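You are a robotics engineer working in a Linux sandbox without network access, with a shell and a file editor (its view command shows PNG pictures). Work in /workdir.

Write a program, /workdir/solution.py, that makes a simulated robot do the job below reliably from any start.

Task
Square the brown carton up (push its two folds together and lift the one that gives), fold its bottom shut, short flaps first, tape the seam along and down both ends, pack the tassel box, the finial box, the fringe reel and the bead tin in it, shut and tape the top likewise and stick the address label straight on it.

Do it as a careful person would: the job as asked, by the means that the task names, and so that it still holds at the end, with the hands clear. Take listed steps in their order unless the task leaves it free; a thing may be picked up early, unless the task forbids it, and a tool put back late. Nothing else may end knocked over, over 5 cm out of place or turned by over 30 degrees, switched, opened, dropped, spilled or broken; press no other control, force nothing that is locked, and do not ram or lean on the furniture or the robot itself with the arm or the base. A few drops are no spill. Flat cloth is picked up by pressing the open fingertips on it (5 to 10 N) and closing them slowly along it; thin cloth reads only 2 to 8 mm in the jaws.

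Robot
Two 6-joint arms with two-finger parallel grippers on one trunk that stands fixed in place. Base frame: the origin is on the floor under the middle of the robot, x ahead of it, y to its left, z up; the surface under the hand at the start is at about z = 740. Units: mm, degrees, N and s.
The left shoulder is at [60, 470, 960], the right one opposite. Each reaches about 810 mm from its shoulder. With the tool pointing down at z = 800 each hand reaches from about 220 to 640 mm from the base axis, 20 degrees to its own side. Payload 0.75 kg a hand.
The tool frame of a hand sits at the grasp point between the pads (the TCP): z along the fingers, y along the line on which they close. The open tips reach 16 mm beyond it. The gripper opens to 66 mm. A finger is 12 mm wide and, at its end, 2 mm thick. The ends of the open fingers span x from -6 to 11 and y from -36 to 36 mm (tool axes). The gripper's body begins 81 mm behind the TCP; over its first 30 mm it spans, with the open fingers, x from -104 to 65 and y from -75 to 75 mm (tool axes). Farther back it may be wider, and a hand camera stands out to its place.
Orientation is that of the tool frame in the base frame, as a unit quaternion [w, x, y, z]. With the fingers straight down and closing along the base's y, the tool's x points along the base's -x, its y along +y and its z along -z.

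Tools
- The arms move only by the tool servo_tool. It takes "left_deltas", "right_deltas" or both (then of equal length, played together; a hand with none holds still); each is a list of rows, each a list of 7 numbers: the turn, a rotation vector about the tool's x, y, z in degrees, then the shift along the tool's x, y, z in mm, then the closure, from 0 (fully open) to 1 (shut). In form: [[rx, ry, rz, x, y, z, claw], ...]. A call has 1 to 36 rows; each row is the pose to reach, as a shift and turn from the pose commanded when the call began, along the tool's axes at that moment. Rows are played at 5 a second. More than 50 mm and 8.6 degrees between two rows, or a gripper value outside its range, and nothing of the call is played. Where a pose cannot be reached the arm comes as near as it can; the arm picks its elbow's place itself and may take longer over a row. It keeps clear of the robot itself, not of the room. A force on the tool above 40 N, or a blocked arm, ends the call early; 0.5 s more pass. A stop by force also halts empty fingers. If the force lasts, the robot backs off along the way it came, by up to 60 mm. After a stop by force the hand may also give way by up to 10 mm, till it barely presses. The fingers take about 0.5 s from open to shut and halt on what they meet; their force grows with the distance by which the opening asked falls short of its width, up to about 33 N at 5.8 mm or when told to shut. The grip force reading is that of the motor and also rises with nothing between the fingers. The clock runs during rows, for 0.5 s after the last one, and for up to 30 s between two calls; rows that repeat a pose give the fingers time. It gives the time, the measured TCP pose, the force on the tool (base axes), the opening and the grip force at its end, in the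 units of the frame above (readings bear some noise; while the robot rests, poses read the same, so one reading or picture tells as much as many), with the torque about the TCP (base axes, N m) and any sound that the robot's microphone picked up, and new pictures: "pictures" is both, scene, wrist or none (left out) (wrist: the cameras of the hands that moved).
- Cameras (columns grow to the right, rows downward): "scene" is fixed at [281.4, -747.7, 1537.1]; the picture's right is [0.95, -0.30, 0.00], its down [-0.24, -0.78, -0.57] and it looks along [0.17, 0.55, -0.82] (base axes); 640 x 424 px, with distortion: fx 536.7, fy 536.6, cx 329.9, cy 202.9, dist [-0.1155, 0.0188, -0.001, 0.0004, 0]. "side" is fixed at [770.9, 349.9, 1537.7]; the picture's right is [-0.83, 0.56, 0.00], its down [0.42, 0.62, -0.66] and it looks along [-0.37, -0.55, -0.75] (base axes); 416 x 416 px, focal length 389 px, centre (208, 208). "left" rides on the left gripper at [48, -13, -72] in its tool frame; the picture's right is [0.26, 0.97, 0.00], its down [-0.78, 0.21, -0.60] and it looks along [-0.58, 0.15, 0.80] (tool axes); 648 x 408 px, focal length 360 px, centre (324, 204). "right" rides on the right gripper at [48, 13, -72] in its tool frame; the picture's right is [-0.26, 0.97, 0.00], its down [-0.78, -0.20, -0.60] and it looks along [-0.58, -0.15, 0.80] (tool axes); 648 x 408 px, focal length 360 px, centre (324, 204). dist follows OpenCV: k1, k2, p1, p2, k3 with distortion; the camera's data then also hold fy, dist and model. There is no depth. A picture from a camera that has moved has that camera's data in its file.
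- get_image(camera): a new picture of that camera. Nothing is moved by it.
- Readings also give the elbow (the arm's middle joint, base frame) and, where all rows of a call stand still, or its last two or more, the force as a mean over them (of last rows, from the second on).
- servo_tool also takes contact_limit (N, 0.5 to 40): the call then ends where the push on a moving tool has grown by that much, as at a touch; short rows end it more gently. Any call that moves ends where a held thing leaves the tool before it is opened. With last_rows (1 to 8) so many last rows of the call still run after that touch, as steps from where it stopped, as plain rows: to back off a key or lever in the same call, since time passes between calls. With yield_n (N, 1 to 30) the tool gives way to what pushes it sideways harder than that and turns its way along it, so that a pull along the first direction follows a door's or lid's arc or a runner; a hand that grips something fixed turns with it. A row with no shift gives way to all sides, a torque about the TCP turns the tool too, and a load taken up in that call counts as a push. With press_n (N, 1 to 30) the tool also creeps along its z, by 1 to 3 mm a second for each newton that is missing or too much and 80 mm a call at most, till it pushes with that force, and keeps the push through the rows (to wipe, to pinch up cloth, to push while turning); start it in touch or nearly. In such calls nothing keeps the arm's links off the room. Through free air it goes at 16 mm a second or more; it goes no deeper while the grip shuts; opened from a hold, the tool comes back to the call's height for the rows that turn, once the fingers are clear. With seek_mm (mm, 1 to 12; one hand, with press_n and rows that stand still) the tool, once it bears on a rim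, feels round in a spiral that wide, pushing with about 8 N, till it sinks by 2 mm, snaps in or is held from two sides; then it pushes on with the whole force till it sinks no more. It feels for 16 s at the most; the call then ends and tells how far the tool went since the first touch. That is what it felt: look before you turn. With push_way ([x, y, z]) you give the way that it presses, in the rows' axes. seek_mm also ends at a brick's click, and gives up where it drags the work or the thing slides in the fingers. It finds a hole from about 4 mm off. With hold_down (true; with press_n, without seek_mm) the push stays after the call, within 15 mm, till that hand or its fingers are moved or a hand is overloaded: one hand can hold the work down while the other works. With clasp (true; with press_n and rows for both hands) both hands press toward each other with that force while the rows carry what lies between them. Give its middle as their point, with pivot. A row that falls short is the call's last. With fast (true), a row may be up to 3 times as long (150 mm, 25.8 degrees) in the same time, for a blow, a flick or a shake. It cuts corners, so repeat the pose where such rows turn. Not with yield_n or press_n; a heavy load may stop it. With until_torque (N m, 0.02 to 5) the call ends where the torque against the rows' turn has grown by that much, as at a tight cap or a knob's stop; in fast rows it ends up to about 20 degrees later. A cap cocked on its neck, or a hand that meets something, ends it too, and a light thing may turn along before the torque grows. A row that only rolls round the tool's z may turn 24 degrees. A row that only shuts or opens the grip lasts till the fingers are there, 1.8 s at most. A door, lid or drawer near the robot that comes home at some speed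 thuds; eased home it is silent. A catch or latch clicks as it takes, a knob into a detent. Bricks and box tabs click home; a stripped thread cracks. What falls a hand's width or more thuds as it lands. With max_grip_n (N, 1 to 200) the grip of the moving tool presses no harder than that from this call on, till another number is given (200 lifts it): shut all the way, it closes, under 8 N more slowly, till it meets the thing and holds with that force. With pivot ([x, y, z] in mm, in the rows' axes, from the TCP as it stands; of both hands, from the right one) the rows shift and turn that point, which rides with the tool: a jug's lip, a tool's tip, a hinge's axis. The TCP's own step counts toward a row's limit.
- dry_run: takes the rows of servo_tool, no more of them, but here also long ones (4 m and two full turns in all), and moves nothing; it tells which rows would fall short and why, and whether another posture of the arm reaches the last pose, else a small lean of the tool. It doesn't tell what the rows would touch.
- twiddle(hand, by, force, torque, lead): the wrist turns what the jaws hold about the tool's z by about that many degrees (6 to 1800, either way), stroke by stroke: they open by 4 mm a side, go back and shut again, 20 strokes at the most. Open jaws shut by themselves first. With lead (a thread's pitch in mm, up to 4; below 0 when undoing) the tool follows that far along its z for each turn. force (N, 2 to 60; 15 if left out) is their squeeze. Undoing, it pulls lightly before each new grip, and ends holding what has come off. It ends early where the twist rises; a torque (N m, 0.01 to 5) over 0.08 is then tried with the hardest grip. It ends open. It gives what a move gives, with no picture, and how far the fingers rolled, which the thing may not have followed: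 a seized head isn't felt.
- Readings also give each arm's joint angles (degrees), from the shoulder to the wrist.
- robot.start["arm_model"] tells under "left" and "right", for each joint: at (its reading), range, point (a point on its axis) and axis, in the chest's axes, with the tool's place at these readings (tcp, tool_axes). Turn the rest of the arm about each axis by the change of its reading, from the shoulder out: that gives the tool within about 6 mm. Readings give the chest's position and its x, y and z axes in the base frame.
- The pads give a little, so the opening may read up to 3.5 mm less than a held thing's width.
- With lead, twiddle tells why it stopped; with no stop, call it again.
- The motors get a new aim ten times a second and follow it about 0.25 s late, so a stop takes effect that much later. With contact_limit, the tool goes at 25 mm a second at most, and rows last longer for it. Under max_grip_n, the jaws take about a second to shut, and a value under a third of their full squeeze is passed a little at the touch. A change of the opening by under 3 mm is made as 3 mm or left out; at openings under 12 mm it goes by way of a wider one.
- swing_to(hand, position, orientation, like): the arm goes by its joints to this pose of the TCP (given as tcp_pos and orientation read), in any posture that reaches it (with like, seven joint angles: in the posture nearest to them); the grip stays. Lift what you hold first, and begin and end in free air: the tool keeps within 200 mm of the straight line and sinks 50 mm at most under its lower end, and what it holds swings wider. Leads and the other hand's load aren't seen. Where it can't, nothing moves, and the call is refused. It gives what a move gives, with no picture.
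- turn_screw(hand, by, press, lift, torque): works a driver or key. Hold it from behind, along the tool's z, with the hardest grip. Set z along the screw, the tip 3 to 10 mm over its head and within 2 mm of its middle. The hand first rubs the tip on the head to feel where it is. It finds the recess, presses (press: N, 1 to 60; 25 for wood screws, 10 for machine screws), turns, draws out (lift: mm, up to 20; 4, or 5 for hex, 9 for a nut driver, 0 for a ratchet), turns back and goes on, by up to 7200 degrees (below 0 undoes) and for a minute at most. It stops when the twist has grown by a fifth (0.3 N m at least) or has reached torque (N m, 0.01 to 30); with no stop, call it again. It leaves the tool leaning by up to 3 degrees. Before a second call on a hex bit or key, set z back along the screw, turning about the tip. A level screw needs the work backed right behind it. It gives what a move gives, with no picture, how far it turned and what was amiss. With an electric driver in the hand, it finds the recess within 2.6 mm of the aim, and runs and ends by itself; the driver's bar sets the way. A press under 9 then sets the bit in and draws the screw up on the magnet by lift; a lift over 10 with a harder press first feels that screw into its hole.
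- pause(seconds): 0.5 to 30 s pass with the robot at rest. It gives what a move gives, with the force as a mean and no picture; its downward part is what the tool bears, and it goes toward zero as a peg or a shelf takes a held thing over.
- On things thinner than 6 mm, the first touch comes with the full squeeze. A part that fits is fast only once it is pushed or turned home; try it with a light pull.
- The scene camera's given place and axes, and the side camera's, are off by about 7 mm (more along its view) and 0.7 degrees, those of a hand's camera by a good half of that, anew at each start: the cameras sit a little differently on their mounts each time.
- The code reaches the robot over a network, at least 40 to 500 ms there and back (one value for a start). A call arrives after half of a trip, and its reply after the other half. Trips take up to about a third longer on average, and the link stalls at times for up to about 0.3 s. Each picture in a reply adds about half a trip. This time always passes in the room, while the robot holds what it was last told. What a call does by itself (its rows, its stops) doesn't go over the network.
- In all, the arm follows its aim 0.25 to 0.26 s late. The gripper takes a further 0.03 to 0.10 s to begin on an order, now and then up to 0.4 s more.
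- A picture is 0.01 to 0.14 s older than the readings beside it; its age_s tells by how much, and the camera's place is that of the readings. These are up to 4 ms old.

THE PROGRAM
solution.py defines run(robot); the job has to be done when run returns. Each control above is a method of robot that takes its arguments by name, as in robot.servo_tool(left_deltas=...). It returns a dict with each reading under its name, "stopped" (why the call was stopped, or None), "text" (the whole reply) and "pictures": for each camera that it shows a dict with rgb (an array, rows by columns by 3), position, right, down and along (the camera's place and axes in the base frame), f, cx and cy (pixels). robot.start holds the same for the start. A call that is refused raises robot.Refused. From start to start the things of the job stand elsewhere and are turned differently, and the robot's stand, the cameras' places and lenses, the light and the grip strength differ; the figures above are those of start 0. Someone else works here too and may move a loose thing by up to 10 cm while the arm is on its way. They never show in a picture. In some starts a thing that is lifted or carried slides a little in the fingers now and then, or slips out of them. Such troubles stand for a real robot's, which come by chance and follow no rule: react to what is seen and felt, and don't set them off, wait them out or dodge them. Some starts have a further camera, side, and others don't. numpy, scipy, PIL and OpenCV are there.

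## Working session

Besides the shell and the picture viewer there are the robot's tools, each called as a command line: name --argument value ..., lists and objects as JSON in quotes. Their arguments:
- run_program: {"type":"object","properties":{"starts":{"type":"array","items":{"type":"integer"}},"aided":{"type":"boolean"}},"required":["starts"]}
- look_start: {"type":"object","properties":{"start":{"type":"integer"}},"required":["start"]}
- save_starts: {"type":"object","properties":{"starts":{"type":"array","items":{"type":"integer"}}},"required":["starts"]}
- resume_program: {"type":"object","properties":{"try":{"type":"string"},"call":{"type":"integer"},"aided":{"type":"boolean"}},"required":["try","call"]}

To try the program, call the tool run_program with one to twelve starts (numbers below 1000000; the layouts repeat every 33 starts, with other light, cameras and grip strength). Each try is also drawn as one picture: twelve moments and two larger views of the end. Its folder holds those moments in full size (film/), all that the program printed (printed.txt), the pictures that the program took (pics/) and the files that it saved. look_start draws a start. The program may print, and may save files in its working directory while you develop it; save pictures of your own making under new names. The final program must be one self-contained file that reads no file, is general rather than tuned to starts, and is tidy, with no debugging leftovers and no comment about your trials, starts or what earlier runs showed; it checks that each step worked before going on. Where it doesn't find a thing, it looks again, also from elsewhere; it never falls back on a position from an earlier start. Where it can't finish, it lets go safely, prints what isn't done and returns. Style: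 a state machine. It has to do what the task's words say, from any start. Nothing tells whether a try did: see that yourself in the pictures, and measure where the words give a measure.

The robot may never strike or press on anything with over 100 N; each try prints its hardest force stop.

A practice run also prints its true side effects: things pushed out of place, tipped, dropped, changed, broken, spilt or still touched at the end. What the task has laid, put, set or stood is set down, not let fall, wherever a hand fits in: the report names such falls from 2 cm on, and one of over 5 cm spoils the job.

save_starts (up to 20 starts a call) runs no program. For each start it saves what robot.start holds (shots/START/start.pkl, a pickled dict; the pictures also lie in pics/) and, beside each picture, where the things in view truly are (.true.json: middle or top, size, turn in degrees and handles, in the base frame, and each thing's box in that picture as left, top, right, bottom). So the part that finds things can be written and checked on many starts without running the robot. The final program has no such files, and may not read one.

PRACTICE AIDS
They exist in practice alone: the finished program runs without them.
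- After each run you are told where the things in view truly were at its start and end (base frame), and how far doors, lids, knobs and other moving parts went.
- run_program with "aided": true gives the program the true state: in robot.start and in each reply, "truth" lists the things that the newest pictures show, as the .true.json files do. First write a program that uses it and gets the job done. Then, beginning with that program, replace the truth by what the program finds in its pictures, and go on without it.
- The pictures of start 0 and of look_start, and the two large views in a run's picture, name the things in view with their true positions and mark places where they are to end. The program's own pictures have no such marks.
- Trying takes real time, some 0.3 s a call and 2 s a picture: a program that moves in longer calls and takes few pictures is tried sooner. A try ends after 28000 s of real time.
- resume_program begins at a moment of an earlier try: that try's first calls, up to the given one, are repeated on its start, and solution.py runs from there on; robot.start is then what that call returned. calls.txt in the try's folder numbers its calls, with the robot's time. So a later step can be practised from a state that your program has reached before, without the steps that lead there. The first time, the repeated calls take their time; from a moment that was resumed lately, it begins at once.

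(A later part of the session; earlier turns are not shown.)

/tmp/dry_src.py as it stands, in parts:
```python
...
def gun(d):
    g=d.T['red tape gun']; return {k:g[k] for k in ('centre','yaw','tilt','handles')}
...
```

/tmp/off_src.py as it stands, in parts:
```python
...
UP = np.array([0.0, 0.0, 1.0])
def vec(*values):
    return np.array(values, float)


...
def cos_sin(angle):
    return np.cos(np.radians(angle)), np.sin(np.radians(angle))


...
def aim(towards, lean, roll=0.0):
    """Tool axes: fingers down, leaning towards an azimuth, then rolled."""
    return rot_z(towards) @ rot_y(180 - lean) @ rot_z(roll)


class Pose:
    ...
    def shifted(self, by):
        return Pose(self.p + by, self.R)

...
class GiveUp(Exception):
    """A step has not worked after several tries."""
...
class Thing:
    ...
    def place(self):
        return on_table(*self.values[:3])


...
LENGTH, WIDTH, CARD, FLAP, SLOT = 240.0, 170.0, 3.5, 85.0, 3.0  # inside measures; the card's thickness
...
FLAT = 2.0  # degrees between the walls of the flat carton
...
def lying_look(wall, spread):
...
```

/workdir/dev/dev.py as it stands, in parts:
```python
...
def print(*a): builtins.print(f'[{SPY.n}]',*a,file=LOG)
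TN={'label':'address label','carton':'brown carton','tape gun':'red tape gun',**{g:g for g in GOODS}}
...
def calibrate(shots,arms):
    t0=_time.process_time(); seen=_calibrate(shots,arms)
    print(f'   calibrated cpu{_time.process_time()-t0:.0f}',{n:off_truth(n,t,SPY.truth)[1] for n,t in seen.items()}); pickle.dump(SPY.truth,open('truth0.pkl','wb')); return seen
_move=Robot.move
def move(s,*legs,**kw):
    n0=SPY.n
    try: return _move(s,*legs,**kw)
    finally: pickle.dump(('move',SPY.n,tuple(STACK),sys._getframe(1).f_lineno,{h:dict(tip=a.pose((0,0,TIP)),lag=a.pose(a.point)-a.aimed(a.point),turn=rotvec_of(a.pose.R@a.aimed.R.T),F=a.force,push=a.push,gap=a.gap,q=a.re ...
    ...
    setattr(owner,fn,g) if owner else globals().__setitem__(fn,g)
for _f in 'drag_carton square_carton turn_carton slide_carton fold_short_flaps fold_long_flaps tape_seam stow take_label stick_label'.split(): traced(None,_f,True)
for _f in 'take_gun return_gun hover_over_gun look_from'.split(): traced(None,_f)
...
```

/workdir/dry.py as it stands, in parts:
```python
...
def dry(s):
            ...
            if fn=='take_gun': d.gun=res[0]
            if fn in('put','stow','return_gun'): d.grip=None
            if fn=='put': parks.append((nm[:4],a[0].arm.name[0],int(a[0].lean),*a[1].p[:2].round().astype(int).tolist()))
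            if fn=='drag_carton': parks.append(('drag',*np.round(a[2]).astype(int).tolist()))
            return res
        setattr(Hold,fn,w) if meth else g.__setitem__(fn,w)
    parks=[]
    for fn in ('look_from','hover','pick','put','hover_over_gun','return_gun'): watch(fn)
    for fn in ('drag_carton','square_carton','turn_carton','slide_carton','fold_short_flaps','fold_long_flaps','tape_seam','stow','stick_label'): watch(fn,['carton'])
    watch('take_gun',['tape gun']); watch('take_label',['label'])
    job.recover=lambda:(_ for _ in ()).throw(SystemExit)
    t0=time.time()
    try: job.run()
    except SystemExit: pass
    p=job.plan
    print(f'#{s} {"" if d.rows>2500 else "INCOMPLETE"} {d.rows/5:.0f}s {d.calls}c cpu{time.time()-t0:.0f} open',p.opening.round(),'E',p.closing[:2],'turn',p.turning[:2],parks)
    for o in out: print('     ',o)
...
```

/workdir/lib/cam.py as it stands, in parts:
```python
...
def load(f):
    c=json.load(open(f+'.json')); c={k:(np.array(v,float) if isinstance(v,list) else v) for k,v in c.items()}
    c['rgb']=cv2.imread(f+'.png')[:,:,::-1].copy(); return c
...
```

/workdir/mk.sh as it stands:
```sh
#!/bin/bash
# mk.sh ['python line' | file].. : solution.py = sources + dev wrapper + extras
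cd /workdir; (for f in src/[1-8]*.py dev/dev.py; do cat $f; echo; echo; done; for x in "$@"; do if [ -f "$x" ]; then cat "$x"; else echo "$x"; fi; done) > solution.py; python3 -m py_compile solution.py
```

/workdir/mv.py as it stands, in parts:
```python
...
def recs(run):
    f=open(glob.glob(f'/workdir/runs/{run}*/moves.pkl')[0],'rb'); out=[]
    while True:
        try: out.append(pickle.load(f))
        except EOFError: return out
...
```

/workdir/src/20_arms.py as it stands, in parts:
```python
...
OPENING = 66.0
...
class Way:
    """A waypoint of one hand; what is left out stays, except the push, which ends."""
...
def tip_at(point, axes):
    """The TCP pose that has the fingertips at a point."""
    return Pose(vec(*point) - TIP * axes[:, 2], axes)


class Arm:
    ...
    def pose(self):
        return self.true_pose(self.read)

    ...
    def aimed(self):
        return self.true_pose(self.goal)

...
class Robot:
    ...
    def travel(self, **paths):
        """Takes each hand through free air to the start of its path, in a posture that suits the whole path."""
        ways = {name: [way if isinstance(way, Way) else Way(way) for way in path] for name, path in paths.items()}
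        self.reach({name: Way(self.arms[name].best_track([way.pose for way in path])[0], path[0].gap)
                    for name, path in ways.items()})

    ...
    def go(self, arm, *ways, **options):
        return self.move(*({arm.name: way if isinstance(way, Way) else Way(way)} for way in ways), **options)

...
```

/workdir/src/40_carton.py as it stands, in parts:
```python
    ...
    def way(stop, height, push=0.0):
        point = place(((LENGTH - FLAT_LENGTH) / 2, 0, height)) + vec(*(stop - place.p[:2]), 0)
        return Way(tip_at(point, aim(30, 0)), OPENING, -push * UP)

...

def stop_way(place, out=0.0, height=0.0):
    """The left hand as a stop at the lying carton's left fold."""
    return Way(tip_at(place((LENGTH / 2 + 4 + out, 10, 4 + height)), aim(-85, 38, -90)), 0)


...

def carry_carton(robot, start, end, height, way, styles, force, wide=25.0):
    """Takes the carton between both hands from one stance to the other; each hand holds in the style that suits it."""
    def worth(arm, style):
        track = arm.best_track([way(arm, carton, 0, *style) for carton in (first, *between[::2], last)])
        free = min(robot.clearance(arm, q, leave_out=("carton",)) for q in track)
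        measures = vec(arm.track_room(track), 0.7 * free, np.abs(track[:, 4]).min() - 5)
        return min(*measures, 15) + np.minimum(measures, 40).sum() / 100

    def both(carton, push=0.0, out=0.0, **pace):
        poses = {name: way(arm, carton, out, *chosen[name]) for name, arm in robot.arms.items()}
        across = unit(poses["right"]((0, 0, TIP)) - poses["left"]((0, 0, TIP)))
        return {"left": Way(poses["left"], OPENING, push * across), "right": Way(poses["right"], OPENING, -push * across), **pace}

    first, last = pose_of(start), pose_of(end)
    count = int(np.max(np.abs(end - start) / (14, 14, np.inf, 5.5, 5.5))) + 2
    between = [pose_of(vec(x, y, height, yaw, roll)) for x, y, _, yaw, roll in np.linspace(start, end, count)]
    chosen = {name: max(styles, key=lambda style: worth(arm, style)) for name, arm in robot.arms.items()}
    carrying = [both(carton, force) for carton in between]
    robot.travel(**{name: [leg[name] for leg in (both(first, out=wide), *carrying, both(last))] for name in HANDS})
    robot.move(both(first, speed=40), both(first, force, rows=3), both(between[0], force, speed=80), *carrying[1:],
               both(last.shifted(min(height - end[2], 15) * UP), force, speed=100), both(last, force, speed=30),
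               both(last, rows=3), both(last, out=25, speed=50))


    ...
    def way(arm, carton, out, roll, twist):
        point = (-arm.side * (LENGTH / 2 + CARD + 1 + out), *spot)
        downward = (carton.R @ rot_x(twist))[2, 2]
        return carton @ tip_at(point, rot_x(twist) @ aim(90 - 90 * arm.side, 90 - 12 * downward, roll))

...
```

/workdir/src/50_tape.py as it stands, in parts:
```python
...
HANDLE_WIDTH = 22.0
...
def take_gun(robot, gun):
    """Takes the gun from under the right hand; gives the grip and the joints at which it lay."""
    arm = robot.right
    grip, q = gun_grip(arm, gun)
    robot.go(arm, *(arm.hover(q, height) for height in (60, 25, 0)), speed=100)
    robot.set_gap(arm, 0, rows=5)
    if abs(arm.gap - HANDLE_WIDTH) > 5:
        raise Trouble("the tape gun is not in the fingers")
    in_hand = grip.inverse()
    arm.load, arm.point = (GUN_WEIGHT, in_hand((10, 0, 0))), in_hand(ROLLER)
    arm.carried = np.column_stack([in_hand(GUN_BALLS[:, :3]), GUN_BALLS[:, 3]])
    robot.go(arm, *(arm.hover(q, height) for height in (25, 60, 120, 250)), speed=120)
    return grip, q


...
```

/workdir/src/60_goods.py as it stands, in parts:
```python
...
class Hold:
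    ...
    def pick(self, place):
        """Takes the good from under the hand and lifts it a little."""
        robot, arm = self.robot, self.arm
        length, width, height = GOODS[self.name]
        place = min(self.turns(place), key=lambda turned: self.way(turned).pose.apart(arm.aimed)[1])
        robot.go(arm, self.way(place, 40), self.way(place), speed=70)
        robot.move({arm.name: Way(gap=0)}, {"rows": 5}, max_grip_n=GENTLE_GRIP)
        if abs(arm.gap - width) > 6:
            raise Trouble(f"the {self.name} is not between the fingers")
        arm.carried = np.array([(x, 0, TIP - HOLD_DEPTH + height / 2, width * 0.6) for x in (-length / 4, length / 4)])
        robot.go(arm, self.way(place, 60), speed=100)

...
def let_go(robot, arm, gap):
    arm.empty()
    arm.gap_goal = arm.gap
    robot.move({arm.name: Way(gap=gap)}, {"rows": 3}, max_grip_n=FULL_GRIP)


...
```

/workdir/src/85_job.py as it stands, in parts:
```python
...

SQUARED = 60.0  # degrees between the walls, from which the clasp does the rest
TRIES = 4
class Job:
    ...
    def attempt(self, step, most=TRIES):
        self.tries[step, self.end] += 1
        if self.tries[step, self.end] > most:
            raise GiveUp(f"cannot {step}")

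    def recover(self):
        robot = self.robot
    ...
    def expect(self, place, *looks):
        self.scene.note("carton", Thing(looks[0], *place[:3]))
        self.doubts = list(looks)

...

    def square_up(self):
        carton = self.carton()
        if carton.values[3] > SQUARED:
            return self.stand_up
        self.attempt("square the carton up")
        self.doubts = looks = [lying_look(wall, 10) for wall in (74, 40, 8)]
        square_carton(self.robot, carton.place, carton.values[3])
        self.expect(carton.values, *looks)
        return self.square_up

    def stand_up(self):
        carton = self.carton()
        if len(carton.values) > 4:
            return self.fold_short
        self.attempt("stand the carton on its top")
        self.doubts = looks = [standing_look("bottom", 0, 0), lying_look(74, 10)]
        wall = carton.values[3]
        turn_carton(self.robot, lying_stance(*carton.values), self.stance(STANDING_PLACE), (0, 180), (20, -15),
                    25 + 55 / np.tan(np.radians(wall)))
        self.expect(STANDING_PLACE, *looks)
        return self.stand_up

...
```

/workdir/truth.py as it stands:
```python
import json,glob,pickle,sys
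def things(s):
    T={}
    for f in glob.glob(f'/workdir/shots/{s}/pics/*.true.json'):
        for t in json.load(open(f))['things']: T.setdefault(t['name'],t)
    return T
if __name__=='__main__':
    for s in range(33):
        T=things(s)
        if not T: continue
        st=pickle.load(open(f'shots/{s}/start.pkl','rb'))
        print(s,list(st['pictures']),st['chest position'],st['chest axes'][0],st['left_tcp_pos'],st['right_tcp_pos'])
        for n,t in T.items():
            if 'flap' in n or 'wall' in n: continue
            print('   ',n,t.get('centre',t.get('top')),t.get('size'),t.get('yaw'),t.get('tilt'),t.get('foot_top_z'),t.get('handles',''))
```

resume_program --try "055_start18" --call 50 --aided true

```text
start 18: the program ran to its end; ended at 125 s after 18 calls; force stops 0; side effects: none; picture: runs/059_start18/film.png
truly, at the start (base frame, mm): brown carton middle [435.0, -115.0, 742.0], turned -90.0 degrees; tassel box middle [305.0, 103.0, 755.0], turned 164.0 degrees; brown carton inside top [390.0, -115.0, 828.0], turned -90.0 degrees; finial box middle [437.0, 223.0, 757.0], turned -154.0 degrees; fringe reel middle [431.0, 52.0, 759.0], turned 13.0 degrees; bead tin middle [343.0, 252.0, 757.0], turned -142.0 degrees; address label middle [540.0, 130.0, 815.0], turned -90.0 degrees; brown carton front bottom flap middle [341.0, -115.0, 742.0], turned to 0.0 degrees (shut 90.0, open 0.0); brown carton left wall middle [435.0, -80.0, 749.0], turned to 2.0 degrees (shut 90.0, open 0.0); brown carton left bottom flap middle [345.0, -80.0, 749.0], turned to 0.0 degrees (shut 90.0, open 0.0); brown carton back wall middle [435.0, -285.0, 752.0], turned to 178.0 degrees (shut 90.0, open 0.0); brown carton back bottom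 flap middle [341.0, -285.0, 752.0], turned to 0.0 degrees (shut 90.0, open 0.0); brown carton left top flap middle [525.0, -80.0, 749.0], turned to 0.0 degrees (shut 90.0, open 0.0); brown carton front top flap middle [529.0, -115.0, 742.0], turned to 0.0 degrees (shut 90.0, open 0.0); brown carton back top flap middle [529.0, -285.0, 752.0], turned to 0.0 degrees (shut 90.0, open 0.0); label feeder middle [566.0, 130.0, 777.0], turned -90.0 degrees
truly, at the end (base frame, mm): brown carton middle [382.0, -151.0, 742.0], turned -91.0 degrees; tassel box middle [409.0, 317.0, 755.0], turned 151.0 degrees; brown carton inside top [337.0, -150.0, 829.0], turned -91.0 degrees; finial box middle [437.0, 223.0, 757.0], turned -154.0 degrees; fringe reel middle [293.0, 176.0, 759.0], turned -17.0 degrees; bead tin middle [343.0, 252.0, 757.0], turned -142.0 degrees; address label middle [540.0, 130.0, 815.0], turned -90.0 degrees; brown carton left wall middle [382.0, -115.0, 755.0], turned to 6.1 degrees (shut 90.0, open 0.0); red tape gun middle [459.0, -533.0, 769.0], turned 5.0 degrees; brown carton left top flap middle [472.0, -116.0, 755.0], turned to 0.0 degrees (shut 90.0, open 0.0); brown carton left bottom flap middle [293.0, -114.0, 755.0], turned to 0.0 degrees (shut 90.0, open 0.0); brown carton right wall middle [380.0, -356.0, 751.0], turned to 6.1 degrees (shut 90.0, open 0.0); brown carton back wall middle [380.0, -320.0, 764.0], turned to 173.9 degrees (shut 90.0, open 0.0); brown carton right top flap middle [469.0, -357.0, 751.0], turned to 0.0 degrees (shut 90.0, open 0.0); brown carton front top flap middle [476.0, -152.0, 742.0], turned to 0.1 degrees (shut 90.0, open 0.0); brown carton front bottom flap middle [288.0, -150.0, 742.0], turned to -0.0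 degrees (shut 90.0, open 0.0)
truly, parts that move: brown carton front bottom flap turns from 90 (shut) to 0 (open) degrees: 0 at the start, 0 to 0 on the way, -0 at the end; brown carton left wall turns from 90 (shut) to 0 (open) degrees: 2 at the start, 2 to 12.4 on the way, 6.1 at the end; brown carton left bottom flap turns from 90 (shut) to 0 (open) degrees: 0 at the start, 0 to 0 on the way, 0 at the end; brown carton back wall turns from 90 (shut) to 0 (open) degrees: 178 at the start, 167.6 to 178 on the way, 173.9 at the end; brown carton back bottom flap turns from 90 (shut) to 0 (open) degrees: 0 at the start, 0 to 0 on the way, 0 at the end; brown carton left top flap turns from 90 (shut) to 0 (open) degrees: 0 at the start, 0 to 0 on the way, 0 at the end; brown carton front top flap turns from 90 (shut) to 0 (open) degrees: 0 at the start, 0 to 0.1 on the way, 0.1 at the end; brown carton back top flap turns from 90 (shut) to 0 (open) degrees: 0 at the start, 0 to 0 on the way, 0 at the end
```

```bash
cd /workdir; cut -c1-140 runs/059*/log.txt
```

```text
[50] resumed 055_start18 50
[51] wall 2.0 z 742.0 FR [ 1.5  0.4 -4.4] FL [-0.1  1.7 -6.4] tips [ 335.5   49.2 1019.4] [ 340.  -519.  1019.2]
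[51] TRY 3 90 0 4 (40, 50, 60, 68) 16
[56] wall 2.0 z 751.0 FR [ -1.6 -17.9  -5.7] FL [-3.8 19.4 13.4] tips [385.4 -26.  742.7] [ 371.1 -437.7  772.8]
[58] wall 2.0 z 759.0 FR [ -2.6 -18.5  -4.6] FL [-3.7 18.7 12.9] tips [385.1 -25.9 741.8] [ 372.3 -433.8  801.1]
[60] wall 2.0 z 767.0 FR [ -2.1 -18.3  -2.1] FL [-5.1 20.  12.5] tips [385.1 -25.9 741.8] [ 371.3 -427.6  828.3]
[62] wall 2.0 z 775.0 FR [ -3.  -19.   -1.1] FL [-4.8 19.5 13. ] tips [385.6 -25.3 741.8] [ 372.8 -419.8  857. ]
[66] wall 12.4 z 742.0 FR [ -2.6 -21.8  -1.4] FL [-8.9 26.3 11. ] tips [386.9 -26.4 742.7] [ 373.1 -436.2  774. ]
[68] wall 6.1 z 742.0 FR [-1.2 -0.8 -5.8] FL [ 8.1 -9.4 -5.4] tips [385.7   1.9 819.1] [ 368.6 -472.8  871.7]
```

```bash
cd /workdir
python3 - <<'E'
p='src/40_carton.py'; s=open(p).read()
a=s.index('def stop_way'); b=s.index('def carry_carton')
s=s[:a]+'''def stop_way(place, out=0.0, height=0.0, down=0.0, push=0.0):
    """The left hand as a stop at the lying carton's left fold."""
    return Way(tip_at(place((LENGTH / 2 + 2 + out, 0, 3 + height)), aim(-85, 38, -90)), 0, -down * UP - push * place.R[:, 0])


def fold_point(angle, inset, up):
    """A point by the lying carton's right fold, with the wall at an angle."""
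    c, s = cos_sin(angle)
    return vec(inset - LENGTH / 2 - WIDTH * c, 0, WIDTH * s + up - 2)


def start_folds(robot, place, wall, force):
    """Pushes the folds together and lifts the right one, till the creases have given.

    Only a push that goes through the creases opens them, so the left fingertip
    stands on the table and the right fingers are rocked as they push.
    """
    def fold(angle, inset=0.0, lean=0.0, push=0.0, up=0.0):
        return Way(place @ tip_at(fold_point(angle, inset - 4, up), aim(0, lean, 90)), 0, push * place.R[:, 0])

    right = robot.right
    rising = [fold(angle, np.interp(angle, (20, 80), (0, 12)), -5, np.interp(angle, (20, 30, 50), (force, 28, 10)), -4)
              for angle in range(22, 83, 5)]
    robot.travel(left=[stop_way(place, 20, 60), stop_way(place)], right=[fold(wall, -20, 5, up=60), fold(wall), *rising])
    robot.move({"left": stop_way(place, 11, 16), "right": fold(wall, -20, 5, up=16), "speed": 90},
               {"left": stop_way(place, 6), "right": fold(wall, -18, 5)}, {"left": stop_way(place)},
               {"left": stop_way(place, down=12), "rows": 3}, {"right": fold(wall, 4, 6)},
               {"left": stop_way(place, 0, 0, 12, force / 2), "right": fold(wall, 0, 6, force), "rows": 5}, speed=40)
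    robot.go(right, fold(wall + 7, 0, 6, force), fold(wall + 11, 0, -11, force), fold(wall + 14, 0, 2, force), speed=30, spin=12)
    robot.move({"right": rising[0]}, {"left": stop_way(place, 0, 0, 12, 5), "right": rising[1]},
               *({"right": way} for way in rising[2:6]), speed=60)
    given = (right.aimed.p - right.pose.p) @ place.R[:, 0] < 15
    back = rising[6:] + rising[:4:-1] if given else rising[4::-1] + [fold(wall)]
    robot.go(right, *(Way(way.pose) for way in back), speed=100)
    robot.move({"left": stop_way(place, 8, 15), "right": Way(right.aimed.shifted(-50 * given * place.R[:, 0] - 10 * place.R[:, 0]))},
               {"left": stop_way(place, 30, 80), "right": Way(fold(wall, -20, up=150).pose)}, speed=100)


def square_carton(robot, place, wall):
    """Takes the right fold between the fingertips and lifts it well past upright, as the creases spring back."""
    def fold(angle, inset, up, lean=25.0, push=0.0):
        axes = aim(0, lean, 90)
        return Way(place @ tip_at(fold_point(angle, inset, up) + 30 * np.sign(axes[2, 1]) * axes[:, 1], axes), 60, -push * UP)

    left, right = robot.left, robot.right
    lifting = [fold(angle, 12, -4) for angle in np.linspace(wall + 4, 92, 14)]
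    over = [fold(92, 8, -10, 10, 10), *(fold(angle, 8, 3, 3, 10) for angle in (100, 108, 116, 124, 131))]
    robot.travel(left=[stop_way(place, 20, 60), stop_way(place)], right=[fold(wall, -20, 60), *lifting, *over])
    robot.move({"left": stop_way(place, 11, 16), "right": fold(wall, -20, 16), "speed": 90},
               {"left": stop_way(place, 8), "right": fold(wall, -16, -5)},
               {"left": stop_way(place, 2), "right": fold(wall, 0, -5)},
               {"left": stop_way(place, 2, 0, 6), "right": fold(wall, 10, -5)}, speed=40)
    robot.go(right, *lifting[:2], speed=40)
    robot.go(right, *lifting[2:], over[0], speed=90)
    robot.go(left, stop_way(place, 8, 8), stop_way(place, 60, 30), stop_way(place, 100, 150))
    robot.go(right, *over[1:], speed=70)
    robot.go(right, *(over[-1].pose.shifted(place.R @ step) for step in ((-5, 0, 0), (-70, 0, 50), (-110, 0, 100))), speed=80)


'''+s[b:]
open(p,'w').write(s)
p='src/85_job.py'; s=open(p).read()
a=s.index('    def square_up'); b=s.index('    def stand_up')
s=s[:a]+'''    def square_up(self):
        carton = self.carton()
        wall = carton.values[3]
        if wall > SQUARED:
            return self.stand_up
        if wall < STARTED:
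            tries = self.attempt("make the folds give", 6)
            self.doubts = looks = [lying_look(angle, 8) for angle in (20, 4)]
            start_folds(self.robot, carton.place, max(wall, FLAT), min(FOLD_PUSH + 8 * tries, 72))
        else:
            self.attempt("square the carton up")
            self.doubts = looks = [lying_look(angle, 10) for angle in (74, 45, 20)]
            square_carton(self.robot, carton.place, wall)
        self.expect(carton.values, *looks)
        return self.square_up

'''+s[b:]
s=s.replace('''SQUARED = 60.0''','''FOLD_PUSH = 44.0  # asked of the soft arm, which then pushes sideways with under half of it
STARTED = 10.0  # degrees between the walls, from which a light push opens them further
SQUARED = 60.0''')
s=s.replace('''            raise GiveUp(f"cannot {step}")
''','''            raise GiveUp(f"cannot {step}")
        return self.tries[step, self.end]
''')
open(p,'w').write(s)
p='src/60_goods.py'; s=open(p).read()
s=s.replace('''        if abs(arm.gap - width) > 6:
''','''        if not -11 < arm.gap - width < 4:
            let_go(robot, arm, OPENING)
''')
open(p,'w').write(s)
p='src/50_tape.py'; s=open(p).read()
s=s.replace('''    if abs(arm.gap - HANDLE_WIDTH) > 5:
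''','''    if abs(arm.gap - HANDLE_WIDTH) > 5:
        let_go(robot, arm, OPENING)
''')
open(p,'w').write(s)
p='dev/dev.py'; s=open(p).read()
s=s.replace("'drag_carton square_carton","'drag_carton start_folds square_carton")
open(p,'w').write(s)
p='dry.py'; s=open(p).read()
s=s.replace("('drag_carton','square_carton'","('drag_carton','start_folds','square_carton'")
open(p,'w').write(s)
E
python3 dry.py 18 0 11 19| cut -c1-200; ./mk.sh "FOLD_PUSH=28"
```

```text
#18  647s 223c cpu18 open [ 380. -150.   90.] E [ 392. -160.] turn [ 388. -150.] [('tass', 'l', 15, 410, 318), ('frin', 'l', 15, 292, 175), ('drag', [380, -150], [380, -150])]
      turn_carton @45-49 l.cam/label:6
      turn_carton @106-108 l.d405/fringe reel:2 r.d405/tape gun:8
      slide_carton @109-111 l.cam/label:3
#0  659s 231c cpu19 open [ 370. -210.   90.] E [ 392. -160.] turn [ 378. -170.] [('fini', 'l', 15, 510, 165), ('tass', 'l', 15, 340, 228), ('frin', 'l', 15, 565, 240), ('drag', [370, -210], [370, -210
      slide_carton @113-115 l.cam/label:6
#11  656s 231c cpu19 open [ 370. -190.   86.] E [ 392. -160.] turn [ 388. -150.] [('bead', 'l', 15, 462, 130), ('tass', 'l', 15, 465, 220), ('frin', 'l', 25, 570, 252), ('drag', [370, -190], [370, -19
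      hover_over_gun @77-79 r.d405/platform:-13
      take_gun @79-82 r.d405/platform:-37
      return_gun @97-102 r.d405/platform:-37
      hover_over_gun @181-183 r.d405/platform:-13
      take_gun @183-186 r.d405/platform:-37
      return_gun @201-206 r.d405/platform:-37
      take_label @208-215 l.d405/carton:-2
#19  632s 223c cpu18 open [ 414. -144.  110.] E [ 392. -155.] turn [ 388. -150.] [('tass', 'l', 15, 395, 285), ('frin', 'l', 15, 365, 195)]
      turn_carton @102-104 r.d405/tape gun:0
```

```bash
cd /workdir; for s in 0 2 5 11 19; do grep -E "calibrated|tape gun" runs/055_start$s/log.txt | sed "s/array//g; s/[]['(){},]//g; s/  */ /g" | cut -c1-230; done; python3 - <<'E'
import pickle
for s in (5,11):
    T=pickle.load(open(f'/workdir/runs/055_start{s}/truth0.pkl','rb')); print(s,T.get('red tape gun'))
E
```

```text
23 calibrated cpu15 carton: -0.6 3.5 0.3 label: -1.8 4.4 0.2 tape gun: 2.4 2.9 -0.2 tassel box: -1.7 2.8 0.2 fringe reel: -1.2 3.1 -0. finial box: -1.6 3.3 0.8 bead tin: -2.4 3.6 -0. 
23 calibrated cpu16 carton: 2.7 -3.2 -0.2 label: 3.6 -2.9 -0.3 tape gun: 1.9 -3.9 -1. tassel box: 3.6 -1.5 0.1 fringe reel: 5.6 -2.1 -0. finial box: 3.7 -3.1 0. bead tin: 4.3 -2.7 0. 
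23 calibrated cpu15 carton: 0.6 -1.3 -0.1 label: 0.5 -1.4 -0.1 tape gun: 0.3 -0.7 -0.3 tassel box: 1.2 -1.3 0.3 fringe reel: 0.9 -1.4 0. finial box: 1.3 -1.2 0.1 bead tin: 0.8 -1.5 -0. 
23 calibrated cpu15 carton: -0.5 2.5 0.3 label: -2.3 2.9 -0.1 tape gun: None tassel box: -1. 3.9 -0.2 fringe reel: -1.2 3.8 0. finial box: -0.6 4.1 0.3 bead tin: -1.6 3.5 -0. 
23 calibrated cpu16 carton: 6. 8.3 0.6 label: 1. 9.8 0.3 tape gun: 11. 7.4 0. tassel box: 2.1 6.8 1.3 fringe reel: 1.9 7.6 0. finial box: -0.3 6.4 0.4 bead tin: 0.3 8.4 0. 
5 {'name': 'red tape gun', 'centre': [509.0, -583.0, 769.0], 'size': [307.0, 125.0, 58.0], 'yaw': 5.0, 'tilt': 0, 'foot_top_z': [740.0, 798.0], 'handles': [[417.0, -608.0, 769.0]]}
11 None
```

```bash
cd /workdir; python3 - <<'E'
import pickle,mv
r=[r for r in mv.recs('055_start11') if r[0]=='see'][0]; v=r[6]['tape gun'][1]; print(v)
f='/workdir/runs/055_start11/truth0.pkl'; T=pickle.load(open(f,'rb')); T['red tape gun']=dict(centre=[v[0],v[1],769],yaw=v[2]); pickle.dump(T,open(f,'wb'))
p='dev/dev.py'; s=open(p).read()
s=s.replace("pickle.dump(SPY.truth,open('truth0.pkl','wb'))","pickle.dump({**{TN[n]:dict(centre=list(t.values[:2]),yaw=t.values[2]-{'carton':180,'label':90}.get(n,0)) for n,t in seen.items()},**SPY.truth},open('truth0.pkl','wb'))")
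open(p,'w').write(s)
E
python3 dry.py 11 | cut -c1-150
```

```text
[ 546. -628.  -11.]
#11  660s 232c cpu18 open [ 370. -190.   86.] E [ 392. -160.] turn [ 388. -150.] [('bead', 'l', 15, 462, 130), ('tass', 'l', 15, 465, 220), ('frin', '
      take_label @208-215 l.d405/carton:-2
```

```bash
cd /workdir; ./mk.sh "FOLD_PUSH=28"
```

```text
(no output)
```

run_program --starts '[18,0,2,5,11,19]' --aided true

```text
start 18: the program ran to its end; ended at 220 s after 119 calls; force stops 0; side effects: none; picture: runs/060_start18/film.png
truly, at the start (base frame, mm): brown carton middle [435.0, -115.0, 742.0], turned -90.0 degrees; tassel box middle [305.0, 103.0, 755.0], turned 164.0 degrees; brown carton inside top [390.0, -115.0, 828.0], turned -90.0 degrees; finial box middle [437.0, 223.0, 757.0], turned -154.0 degrees; fringe reel middle [431.0, 52.0, 759.0], turned 13.0 degrees; bead tin middle [343.0, 252.0, 757.0], turned -142.0 degrees; address label middle [540.0, 130.0, 815.0], turned -90.0 degrees; brown carton front bottom flap middle [341.0, -115.0, 742.0], turned to 0.0 degrees (shut 90.0, open 0.0); brown carton left wall middle [435.0, -80.0, 749.0], turned to 2.0 degrees (shut 90.0, open 0.0); brown carton left bottom flap middle [345.0, -80.0, 749.0], turned to 0.0 degrees (shut 90.0, open 0.0); brown carton back wall middle [435.0, -285.0, 752.0], turned to 178.0 degrees (shut 90.0, open 0.0); brown carton back bottom flap middle [341.0, -285.0, 752.0], turned to 0.0 degrees (shut 90.0, open 0.0); brown carton left top flap middle [525.0, -80.0, 749.0], turned to 0.0 degrees (shut 90.0, open 0.0); brown carton front top flap middle [529.0, -115.0, 742.0], turned to 0.0 degrees (shut 90.0, open 0.0); brown carton back top flap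 middle [529.0, -285.0, 752.0], turned to 0.0 degrees (shut 90.0, open 0.0); label feeder middle [566.0, 130.0, 777.0], turned -90.0 degrees
truly, at the end (base frame, mm): brown carton middle [310.0, -138.0, 876.0], turned -2.0 degrees; tassel box middle [410.0, 315.0, 755.0], turned 151.0 degrees; brown carton inside top [313.0, -51.0, 921.0], turned -2.0 degrees; finial box middle [437.0, 223.0, 757.0], turned -154.0 degrees; fringe reel middle [293.0, 175.0, 759.0], turned -17.0 degrees; bead tin middle [343.0, 252.0, 757.0], turned -142.0 degrees; address label middle [540.0, 130.0, 815.0], turned -90.0 degrees; brown carton front bottom flap middle [310.0, -139.0, 970.0], turned to -1.2 degrees (shut 90.0, open 0.0); brown carton back bottom flap middle [420.0, -3.0, 970.0], turned to -0.5 degrees (shut 90.0, open 0.0); brown carton left bottom flap middle [244.0, -66.0, 966.0], turned to 1.2 degrees (shut 90.0, open 0.0); brown carton right bottom flap middle [486.0, -75.0, 966.0], turned to 1.6 degrees (shut 90.0, open 0.0); brown carton back wall middle [420.0, -4.0, 876.0], turned to 128.2 degrees (shut 90.0, open 0.0); brown carton left wall middle [244.0, -65.0, 876.0], turned to 51.8 degrees (shut 90.0, open 0.0); brown carton right wall middle [487.0, -76.0, 876.0], turned to 51.8 degrees (shut 90.0, open 0.0)
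truly, parts that move: brown carton front bottom flap turns from 90 (shut) to 0 (open) degrees: 0 at the start, -1.2 to 0.2 on the way, -1.2 at the end; brown carton left wall turns from 90 (shut) to 0 (open) degrees: 2 at the start, 2 to 135 on the way, 51.8 at the end; brown carton left bottom flap turns from 90 (shut) to 0 (open) degrees: 0 at the start, 0 to 1.4 on the way, 1.2 at the end; brown carton back wall turns from 90 (shut) to 0 (open) degrees: 178 at the start, 45 to 178 on the way, 128.2 at the end; brown carton back bottom flap turns from 90 (shut) to 0 (open) degrees: 0 at the start, -3.2 to 0 on the way, -0.5 at the end; brown carton left top flap turns from 90 (shut) to 0 (open) degrees: 0 at the start, 0 to 0 on the way, -0 at the end; brown carton front top flap turns from 90 (shut) to 0 (open) degrees: 0 at the start, 0 to 0.3 on the way, 0.3 at the end; brown carton back top flap turns from 90 (shut) to 0 (open) degrees: 0 at the start, 0 to 1.2 on the way, 1.2 at the end

start 0: the program ran to its end; ended at 448 s after 200 calls; force stops 1, the hardest at 40 N; side effects: none; picture: runs/060_start0/film.png
truly, at the start (base frame, mm): brown carton middle [435.0, -215.0, 742.0], turned -90.0 degrees; tassel box middle [320.0, -10.0, 755.0], turned -2.0 degrees; brown carton inside top [390.0, -215.0, 828.0], turned -90.0 degrees; finial box middle [403.0, 46.0, 757.0], turned 93.0 degrees; fringe reel middle [416.0, -36.0, 759.0], turned -8.0 degrees; bead tin middle [416.0, 168.0, 757.0], turned 120.0 degrees; address label middle [540.0, 30.0, 815.0], turned -90.0 degrees; label feeder middle [566.0, 30.0, 777.0], turned -90.0 degrees; brown carton left bottom flap middle [345.0, -180.0, 749.0], turned to 0.0 degrees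 (shut 90.0, open 0.0); brown carton front bottom flap middle [341.0, -215.0, 742.0], turned to 0.0 degrees (shut 90.0, open 0.0); brown carton left wall middle [435.0, -180.0, 749.0], turned to 2.0 degrees (shut 90.0, open 0.0); brown carton back bottom flap middle [341.0, -385.0, 752.0], turned to 0.0 degrees (shut 90.0, open 0.0); brown carton back wall middle [435.0, -385.0, 752.0], turned to 178.0 degrees (shut 90.0, open 0.0); brown carton left top flap middle [525.0, -180.0, 749.0], turned to 0.0 degrees (shut 90.0, open 0.0); brown carton front top flap middle [529.0, -215.0, 742.0], turned to 0.0 degrees (shut 90.0, open 0.0); brown carton right bottom flap middle [345.0, -420.0, 745.0], turned to -0.0 degrees (shut 90.0, open 0.0)
truly, at the end (base frame, mm): brown carton middle [321.0, -137.0, 876.0], turned -11.0 degrees; tassel box middle [519.0, 172.0, 755.0], turned -30.0 degrees; finial box middle [319.0, 174.0, 757.0], turned 135.0 degrees; fringe reel middle [377.0, 250.0, 759.0], turned 51.0 degrees; bead tin middle [416.0, 168.0, 757.0], turned 120.0 degrees; address label middle [540.0, 30.0, 815.0], turned -90.0 degrees; brown carton back bottom flap middle [448.0, -19.0, 970.0], turned to 0.3 degrees (shut 90.0, open 0.0); brown carton left bottom flap middle [267.0, -55.0, 966.0], turned to 1.3 degrees (shut 90.0, open 0.0); brown carton front bottom flap middle [321.0, -136.0, 970.0], turned to 0.2 degrees (shut 90.0, open 0.0); brown carton back wall middle [449.0, -19.0, 876.0], turned to 127.3 degrees (shut 90.0, open 0.0); brown carton left wall middle [266.0, -54.0, 876.0], turned to 52.7 degrees (shut 90.0, open 0.0); brown carton right bottom flap middle [503.0, -101.0, 966.0], turned to 1.3 degrees (shut 90.0, open 0.0)
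truly, parts that move: brown carton left bottom flap turns from 90 (shut) to 0 (open) degrees: 0 at the start, 0 to 1.8 on the way, 1.3 at the end; brown carton front bottom flap turns from 90 (shut) to 0 (open) degrees: 0 at the start, -1.3 to 0.2 on the way, 0.2 at the end; brown carton left wall turns from 90 (shut) to 0 (open) degrees: 2 at the start, 2 to 135 on the way, 52.7 at the end; brown carton back bottom flap turns from 90 (shut) to 0 (open) degrees: 0 at the start, -0.2 to 0.3 on the way, 0.3 at the end; brown carton back wall turns from 90 (shut) to 0 (open) degrees: 178 at the start, 45 to 178 on the way, 127.3 at the end; brown carton left top flap turns from 90 (shut) to 0 (open) degrees: 0 at the start, 0 to 0 on the way, -0 at the end; brown carton front top flap turns from 90 (shut) to 0 (open) degrees: 0 at the start, -0.4 to 0 on the way, -0.2 at the end; brown carton right bottom flap turns from 90 (shut) to 0 (open) degrees: -0 at the start, -0 to 1.6 on the way, 1.3 at the end

start 2: the program ran to its end; ended at 417 s after 196 calls; force stops 1, the hardest at 40 N; side effects: order is still touched; picture: runs/060_start2/film.png
truly, at the start (base frame, mm): tassel box middle [284.0, 7.0, 755.0], turned 96.0 degrees; brown carton inside top [460.0, -179.0, 828.0], turned -100.0 degrees; finial box middle [383.0, 15.0, 757.0], turned -130.0 degrees; fringe reel middle [376.0, 284.0, 759.0], turned -137.0 degrees; bead tin middle [343.0, 122.0, 757.0], turned 140.0 degrees; address label middle [510.0, 83.0, 815.0], turned -111.0 degrees; label feeder middle [534.0, 74.0, 777.0], turned -111.0 degrees; brown carton left bottom flap middle [422.0, -137.0, 749.0], turned to 0.0 degrees (shut 90.0, open 0.0); brown carton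 front bottom flap middle [412.0, -171.0, 742.0], turned to 0.0 degrees (shut 90.0, open 0.0); brown carton back bottom flap middle [382.0, -338.0, 752.0], turned to 0.0 degrees (shut 90.0, open 0.0); brown carton left wall middle [510.0, -152.0, 749.0], turned to 2.0 degrees (shut 90.0, open 0.0); brown carton right bottom flap middle [380.0, -373.0, 745.0], turned to -0.0 degrees (shut 90.0, open 0.0); brown carton back wall middle [475.0, -354.0, 752.0], turned to 178.0 degrees (shut 90.0, open 0.0); brown carton right wall middle [468.0, -389.0, 745.0], turned to 2.0 degrees (shut 90.0, open 0.0); brown carton left top flap middle [599.0, -168.0, 749.0], turned to 0.0 degrees (shut 90.0, open 0.0); brown carton front top flap middle [596.0, -203.0, 742.0], turned to 0.0 degrees (shut 90.0, open 0.0)
truly, at the end (base frame, mm): brown carton middle [274.0, -127.0, 876.0], turned -35.0 degrees; tassel box middle [521.0, 229.0, 755.0], turned 151.0 degrees; brown carton inside top [323.0, -55.0, 921.0], turned -35.0 degrees; fringe reel middle [376.0, 284.0, 759.0], turned -137.0 degrees; address label middle [510.0, 83.0, 815.0], turned -111.0 degrees; brown carton left bottom flap middle [253.0, -20.0, 966.0], turned to 1.3 degrees (shut 90.0, open 0.0); brown carton front bottom flap middle [273.0, -127.0, 970.0], turned to -0.7 degrees (shut 90.0, open 0.0); brown carton right bottom flap middle [451.0, -158.0, 966.0], turned to 1.2 degrees (shut 90.0, open 0.0); brown carton back bottom flap middle [430.0, -51.0, 970.0], turned to -1.2 degrees (shut 90.0, open 0.0); brown carton left wall middle [252.0, -19.0, 876.0], turned to 59.6 degrees (shut 90.0, open 0.0); brown carton right wall middle [451.0, -159.0, 876.0], turned to 59.6 degrees (shut 90.0, open 0.0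); brown carton back wall middle [430.0, -52.0, 876.0], turned to 120.4 degrees (shut 90.0, open 0.0); brown carton left top flap middle [252.0, -19.0, 787.0], turned to 0.0 degrees (shut 90.0, open 0.0)
truly, parts that move: brown carton left bottom flap turns from 90 (shut) to 0 (open) degrees: 0 at the start, 0 to 4.5 on the way, 1.3 at the end; brown carton front bottom flap turns from 90 (shut) to 0 (open) degrees: 0 at the start, -2.9 to 0 on the way, -0.7 at the end; brown carton back bottom flap turns from 90 (shut) to 0 (open) degrees: 0 at the start, -3.1 to 0 on the way, -1.2 at the end; brown carton left wall turns from 90 (shut) to 0 (open) degrees: 2 at the start, 2 to 135 on the way, 59.6 at the end; brown carton right bottom flap turns from 90 (shut) to 0 (open) degrees: -0 at the start, -0 to 4.4 on the way, 1.2 at the end; brown carton back wall turns from 90 (shut) to 0 (open) degrees: 178 at the start, 45 to 178 on the way, 120.4 at the end; brown carton right wall turns from 90 (shut) to 0 (open) degrees: 2 at the start, 2 to 135 on the way, 59.6 at the end; brown carton left top flap turns from 90 (shut) to 0 (open) degrees: 0 at the start, 0 to 0 on the way, 0 at the end

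start 5: the program ran to its end; ended at 496 s after 211 calls; force stops 1, the hardest at 40 N; side effects: none; picture: runs/060_start5/film.png
truly, at the start (base frame, mm): brown carton middle [485.0, -165.0, 742.0], turned -90.0 degrees; tassel box middle [337.0, 8.0, 755.0], turned 41.0 degrees; brown carton inside top [440.0, -165.0, 828.0], turned -90.0 degrees; finial box middle [376.0, 153.0, 757.0], turned -154.0 degrees; fringe reel middle [458.0, 59.0, 759.0], turned 89.0 degrees; bead tin middle [528.0, 212.0, 757.0], turned 35.0 degrees; address label middle [590.0, 80.0, 815.0], turned -90.0 degrees; brown carton front bottom flap middle [391.0, -165.0, 742.0], turned to 0.0 degrees (shut 90.0, open 0.0); brown carton left bottom flap middle [395.0, -130.0, 749.0], turned to 0.0 degrees (shut 90.0, open 0.0); brown carton back bottom flap middle [391.0, -335.0, 752.0], turned to 0.0 degrees (shut 90.0, open 0.0); brown carton left wall middle [485.0, -130.0, 749.0], turned to 2.0 degrees (shut 90.0, open 0.0); brown carton back wall middle [485.0, -335.0, 752.0], turned to 178.0 degrees (shut 90.0, open 0.0); brown carton right bottom flap middle [395.0, -370.0, 745.0], turned to -0.0 degrees (shut 90.0, open 0.0); brown carton right wall middle [485.0, -370.0, 745.0], turned to 2.0 degrees (shut 90.0, open 0.0); brown carton left top flap middle [575.0, -130.0, 749.0], turned to 0.0 degrees (shut 90.0, open 0.0); brown carton front top flap middle [579.0, -165.0, 742.0], turned to 0.0 degrees (shut 90.0, open 0.0)
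truly, at the end (base frame, mm): brown carton middle [320.0, -150.0, 876.0], turned -14.0 degrees; tassel box middle [449.0, 272.0, 755.0], turned 150.0 degrees; finial box middle [393.0, 198.0, 757.0], turned 135.0 degrees; fringe reel middle [555.0, 308.0, 759.0], turned 120.0 degrees; bead tin middle [528.0, 212.0, 757.0], turned 35.0 degrees; address label middle [590.0, 80.0, 815.0], turned -90.0 degrees; brown carton front bottom flap middle [320.0, -150.0, 970.0], turned to -0.0 degrees (shut 90.0, open 0.0); brown carton back bottom flap middle [451.0, -37.0, 970.0], turned to -1.1 degrees (shut 90.0, open 0.0); brown carton left bottom flap middle [268.0, -64.0, 966.0], turned to 1.4 degrees (shut 90.0, open 0.0); brown carton right bottom flap middle [502.0, -124.0, 966.0], turned to 1.3 degrees (shut 90.0, open 0.0); brown carton back wall middle [451.0, -38.0, 876.0], turned to 126.1 degrees (shut 90.0, open 0.0); brown carton left wall middle [268.0, -63.0, 876.0], turned to 53.9 degrees (shut 90.0, open 0.0); brown carton right wall middle [503.0, -124.0, 876.0], turned to 53.9 degrees (shut 90.0, open 0.0); brown carton front top flap middle [320.0, -150.0, 783.0], turned to 0.0 degrees (shut 90.0, open 0.0)
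truly, parts that move: brown carton front bottom flap turns from 90 (shut) to 0 (open) degrees: 0 at the start, -1.4 to 0 on the way, -0 at the end; brown carton left bottom flap turns from 90 (shut) to 0 (open) degrees: 0 at the start, 0 to 1.7 on the way, 1.4 at the end; brown carton back bottom flap turns from 90 (shut) to 0 (open) degrees: 0 at the start, -1.6 to 0 on the way, -1.1 at the end; brown carton left wall turns from 90 (shut) to 0 (open) degrees: 2 at the start, 2 to 135 on the way, 53.9 at the end; brown carton back wall turns from 90 (shut) to 0 (open) degrees: 178 at the start, 45 to 178 on the way, 126.1 at the end; brown carton right bottom flap turns from 90 (shut) to 0 (open) degrees: -0 at the start, -0 to 3.2 on the way, 1.3 at the end; brown carton right wall turns from 90 (shut) to 0 (open) degrees: 2 at the start, 2 to 135 on the way, 53.9 at the end; brown carton left top flap turns from 90 (shut) to 0 (open) degrees: 0 at the start, 0 to 0 on the way, -0 at the end

start 11: the program ran to its end; ended at 396 s after 192 calls; force stops 1, the hardest at 40 N; side effects: none; picture: runs/060_start11/film.png
truly, at the start (base frame, mm): brown carton middle [362.0, -247.0, 742.0], turned -94.0 degrees; tassel box middle [318.0, 35.0, 755.0], turned -85.0 degrees; brown carton inside top [318.0, -245.0, 828.0], turned -94.0 degrees; finial box middle [367.0, 208.0, 757.0], turned 102.0 degrees; fringe reel middle [466.0, -31.0, 759.0], turned -88.0 degrees; bead tin middle [419.0, 108.0, 757.0], turned 124.0 degrees; address label middle [574.0, 25.0, 815.0], turned -71.0 degrees; brown carton back top flap middle [445.0, -423.0, 752.0], turned to 0.0 degrees (shut 90.0, open 0.0); brown carton back wall middle [352.0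, -417.0, 752.0], turned to 178.0 degrees (shut 90.0, open 0.0); brown carton front top flap middle [456.0, -253.0, 742.0], turned to 0.0 degrees (shut 90.0, open 0.0); brown carton left top flap middle [454.0, -218.0, 749.0], turned to 0.0 degrees (shut 90.0, open 0.0); brown carton right top flap middle [439.0, -458.0, 745.0], turned to -0.0 degrees (shut 90.0, open 0.0); brown carton left wall middle [365.0, -212.0, 749.0], turned to 2.0 degrees (shut 90.0, open 0.0); brown carton right wall middle [349.0, -452.0, 745.0], turned to 2.0 degrees (shut 90.0, open 0.0); brown carton back bottom flap middle [258.0, -411.0, 752.0], turned to 0.0 degrees (shut 90.0, open 0.0); brown carton front bottom flap middle [269.0, -241.0, 742.0], turned to 0.0 degrees (shut 90.0, open 0.0)
truly, at the end (base frame, mm): brown carton middle [278.0, -136.0, 876.0], turned -35.0 degrees; tassel box middle [467.0, 218.0, 755.0], turned -30.0 degrees; finial box middle [367.0, 208.0, 757.0], turned 102.0 degrees; fringe reel middle [573.0, 249.0, 759.0], turned -75.0 degrees; address label middle [574.0, 25.0, 815.0], turned -71.0 degrees; brown carton left bottom flap middle [259.0, -34.0, 966.0], turned to 1.3 degrees (shut 90.0, open 0.0); brown carton right bottom flap middle [456.0, -173.0, 966.0], turned to 1.2 degrees (shut 90.0, open 0.0); brown carton front bottom flap middle [277.0, -137.0, 970.0], turned to -0.7 degrees (shut 90.0, open 0.0); brown carton back bottom flap middle [438.0, -70.0, 970.0], turned to 0.0 degrees (shut 90.0, open 0.0); brown carton left wall middle [259.0, -33.0, 876.0], turned to 56.5 degrees (shut 90.0, open 0.0); brown carton right wall middle [457.0, -174.0, 876.0], turned to 56.5 degrees (shut 90.0, open 0.0); brown carton back wall middle [438.0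, -70.0, 876.0], turned to 123.5 degrees (shut 90.0, open 0.0); brown carton left top flap middle [259.0, -33.0, 787.0], turned to 0.2 degrees (shut 90.0, open 0.0)
truly, parts that move: brown carton back top flap turns from 90 (shut) to 0 (open) degrees: 0 at the start, -1.1 to 0.4 on the way, 0.4 at the end; brown carton back wall turns from 90 (shut) to 0 (open) degrees: 178 at the start, 45 to 178 on the way, 123.5 at the end; brown carton front top flap turns from 90 (shut) to 0 (open) degrees: 0 at the start, 0 to 1.2 on the way, 1.2 at the end; brown carton left top flap turns from 90 (shut) to 0 (open) degrees: 0 at the start, 0 to 3.4 on the way, 0.2 at the end; brown carton right top flap turns from 90 (shut) to 0 (open) degrees: -0 at the start, -0 to -0 on the way, -0 at the end; brown carton left wall turns from 90 (shut) to 0 (open) degrees: 2 at the start, 2 to 135 on the way, 56.5 at the end; brown carton right wall turns from 90 (shut) to 0 (open) degrees: 2 at the start, 2 to 135 on the way, 56.5 at the end; brown carton back bottom flap turns from 90 (shut) to 0 (open) degrees: 0 at the start, -1.1 to 0 on the way, 0 at the end

start 19: the program ran to its end; ended at 193 s after 105 calls; force stops 1, the hardest at 41 N; side effects: none; picture: runs/060_start19/film.png
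truly, at the start (base frame, mm): brown carton middle [414.0, -144.0, 742.0], turned -70.0 degrees; tassel box middle [308.0, 151.0, 755.0], turned 73.0 degrees; brown carton inside top [373.0, -159.0, 828.0], turned -70.0 degrees; finial box middle [297.0, 273.0, 757.0], turned 95.0 degrees; fringe reel middle [405.0, 111.0, 759.0], turned 97.0 degrees; bead tin middle [456.0, 207.0, 757.0], turned -106.0 degrees; address label middle [568.0, 132.0, 815.0], turned -107.0 degrees; brown carton left bottom flap middle [318.0, -141.0, 749.0], turned to 0.0 degrees (shut 90.0, open 0.0); brown carton front bottom flap middle [326.0, -176.0, 742.0], turned to 0.0 degrees (shut 90.0, open 0.0); brown carton left wall middle [402.0, -111.0, 749.0], turned to 2.0 degrees (shut 90.0, open 0.0); label feeder middle [593.0, 124.0, 777.0], turned -107.0 degrees; brown carton left top flap middle [487.0, -80.0, 749.0], turned to 0.0 degrees (shut 90.0, open 0.0); brown carton back bottom flap middle [384.0, -335.0, 752.0], turned to 0.0 degrees (shut 90.0, open 0.0); brown carton back wall middle [473.0, -303.0, 752.0], turned to 178.0 degrees (shut 90.0, open 0.0); brown carton front top flap middle [503.0, -111.0, 742.0], turned to 0.0 degrees (shut 90.0, open 0.0); brown carton back top flap middle [561.0, -271.0, 752.0], turned to 0.0 degrees (shut 90.0, open 0.0)
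truly, at the end (base frame, mm): brown carton middle [343.0, -206.0, 876.0], turned -10.0 degrees; tassel box middle [395.0, 289.0, 755.0], turned 150.0 degrees; finial box middle [297.0, 273.0, 757.0], turned 95.0 degrees; fringe reel middle [367.0, 197.0, 759.0], turned 142.0 degrees; bead tin middle [456.0, 207.0, 757.0], turned -106.0 degrees; address label middle [568.0, 132.0, 815.0], turned -107.0 degrees; brown carton front bottom flap middle [343.0, -206.0, 970.0], turned to 0.2 degrees (shut 90.0, open 0.0); brown carton back bottom flap middle [460.0, -79.0, 970.0], turned to -0.2 degrees (shut 90.0, open 0.0); brown carton left bottom flap middle [283.0, -121.0, 966.0], turned to 1.4 degrees (shut 90.0, open 0.0); brown carton right bottom flap middle [521.0, -164.0, 966.0], turned to 1.2 degrees (shut 90.0, open 0.0); brown carton back wall middle [460.0, -79.0, 876.0], turned to 123.5 degrees (shut 90.0, open 0.0); red tape gun middle [436.0, -531.0, 769.0], turned 4.0 degrees; brown carton left wall middle [282.0, -121.0, 876.0], turned to 56.5 degrees (shut 90.0, open 0.0)
truly, parts that move: brown carton left bottom flap turns from 90 (shut) to 0 (open) degrees: 0 at the start, 0 to 1.5 on the way, 1.4 at the end; brown carton front bottom flap turns from 90 (shut) to 0 (open) degrees: 0 at the start, -1.4 to 0.2 on the way, 0.2 at the end; brown carton left wall turns from 90 (shut) to 0 (open) degrees: 2 at the start, 2 to 135 on the way, 56.5 at the end; brown carton left top flap turns from 90 (shut) to 0 (open) degrees: 0 at the start, 0 to 0 on the way, -0 at the end; brown carton back bottom flap turns from 90 (shut) to 0 (open) degrees: 0 at the start, -0.9 to 0 on the way, -0.2 at the end; brown carton back wall turns from 90 (shut) to 0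 (open) degrees: 178 at the start, 45 to 178 on the way, 123.5 at the end; brown carton front top flap turns from 90 (shut) to 0 (open) degrees: 0 at the start, -1.4 to 0.3 on the way, 0.3 at the end; brown carton back top flap turns from 90 (shut) to 0 (open) degrees: 0 at the start, 0 to 1.7 on the way, 1.7 at the end
```

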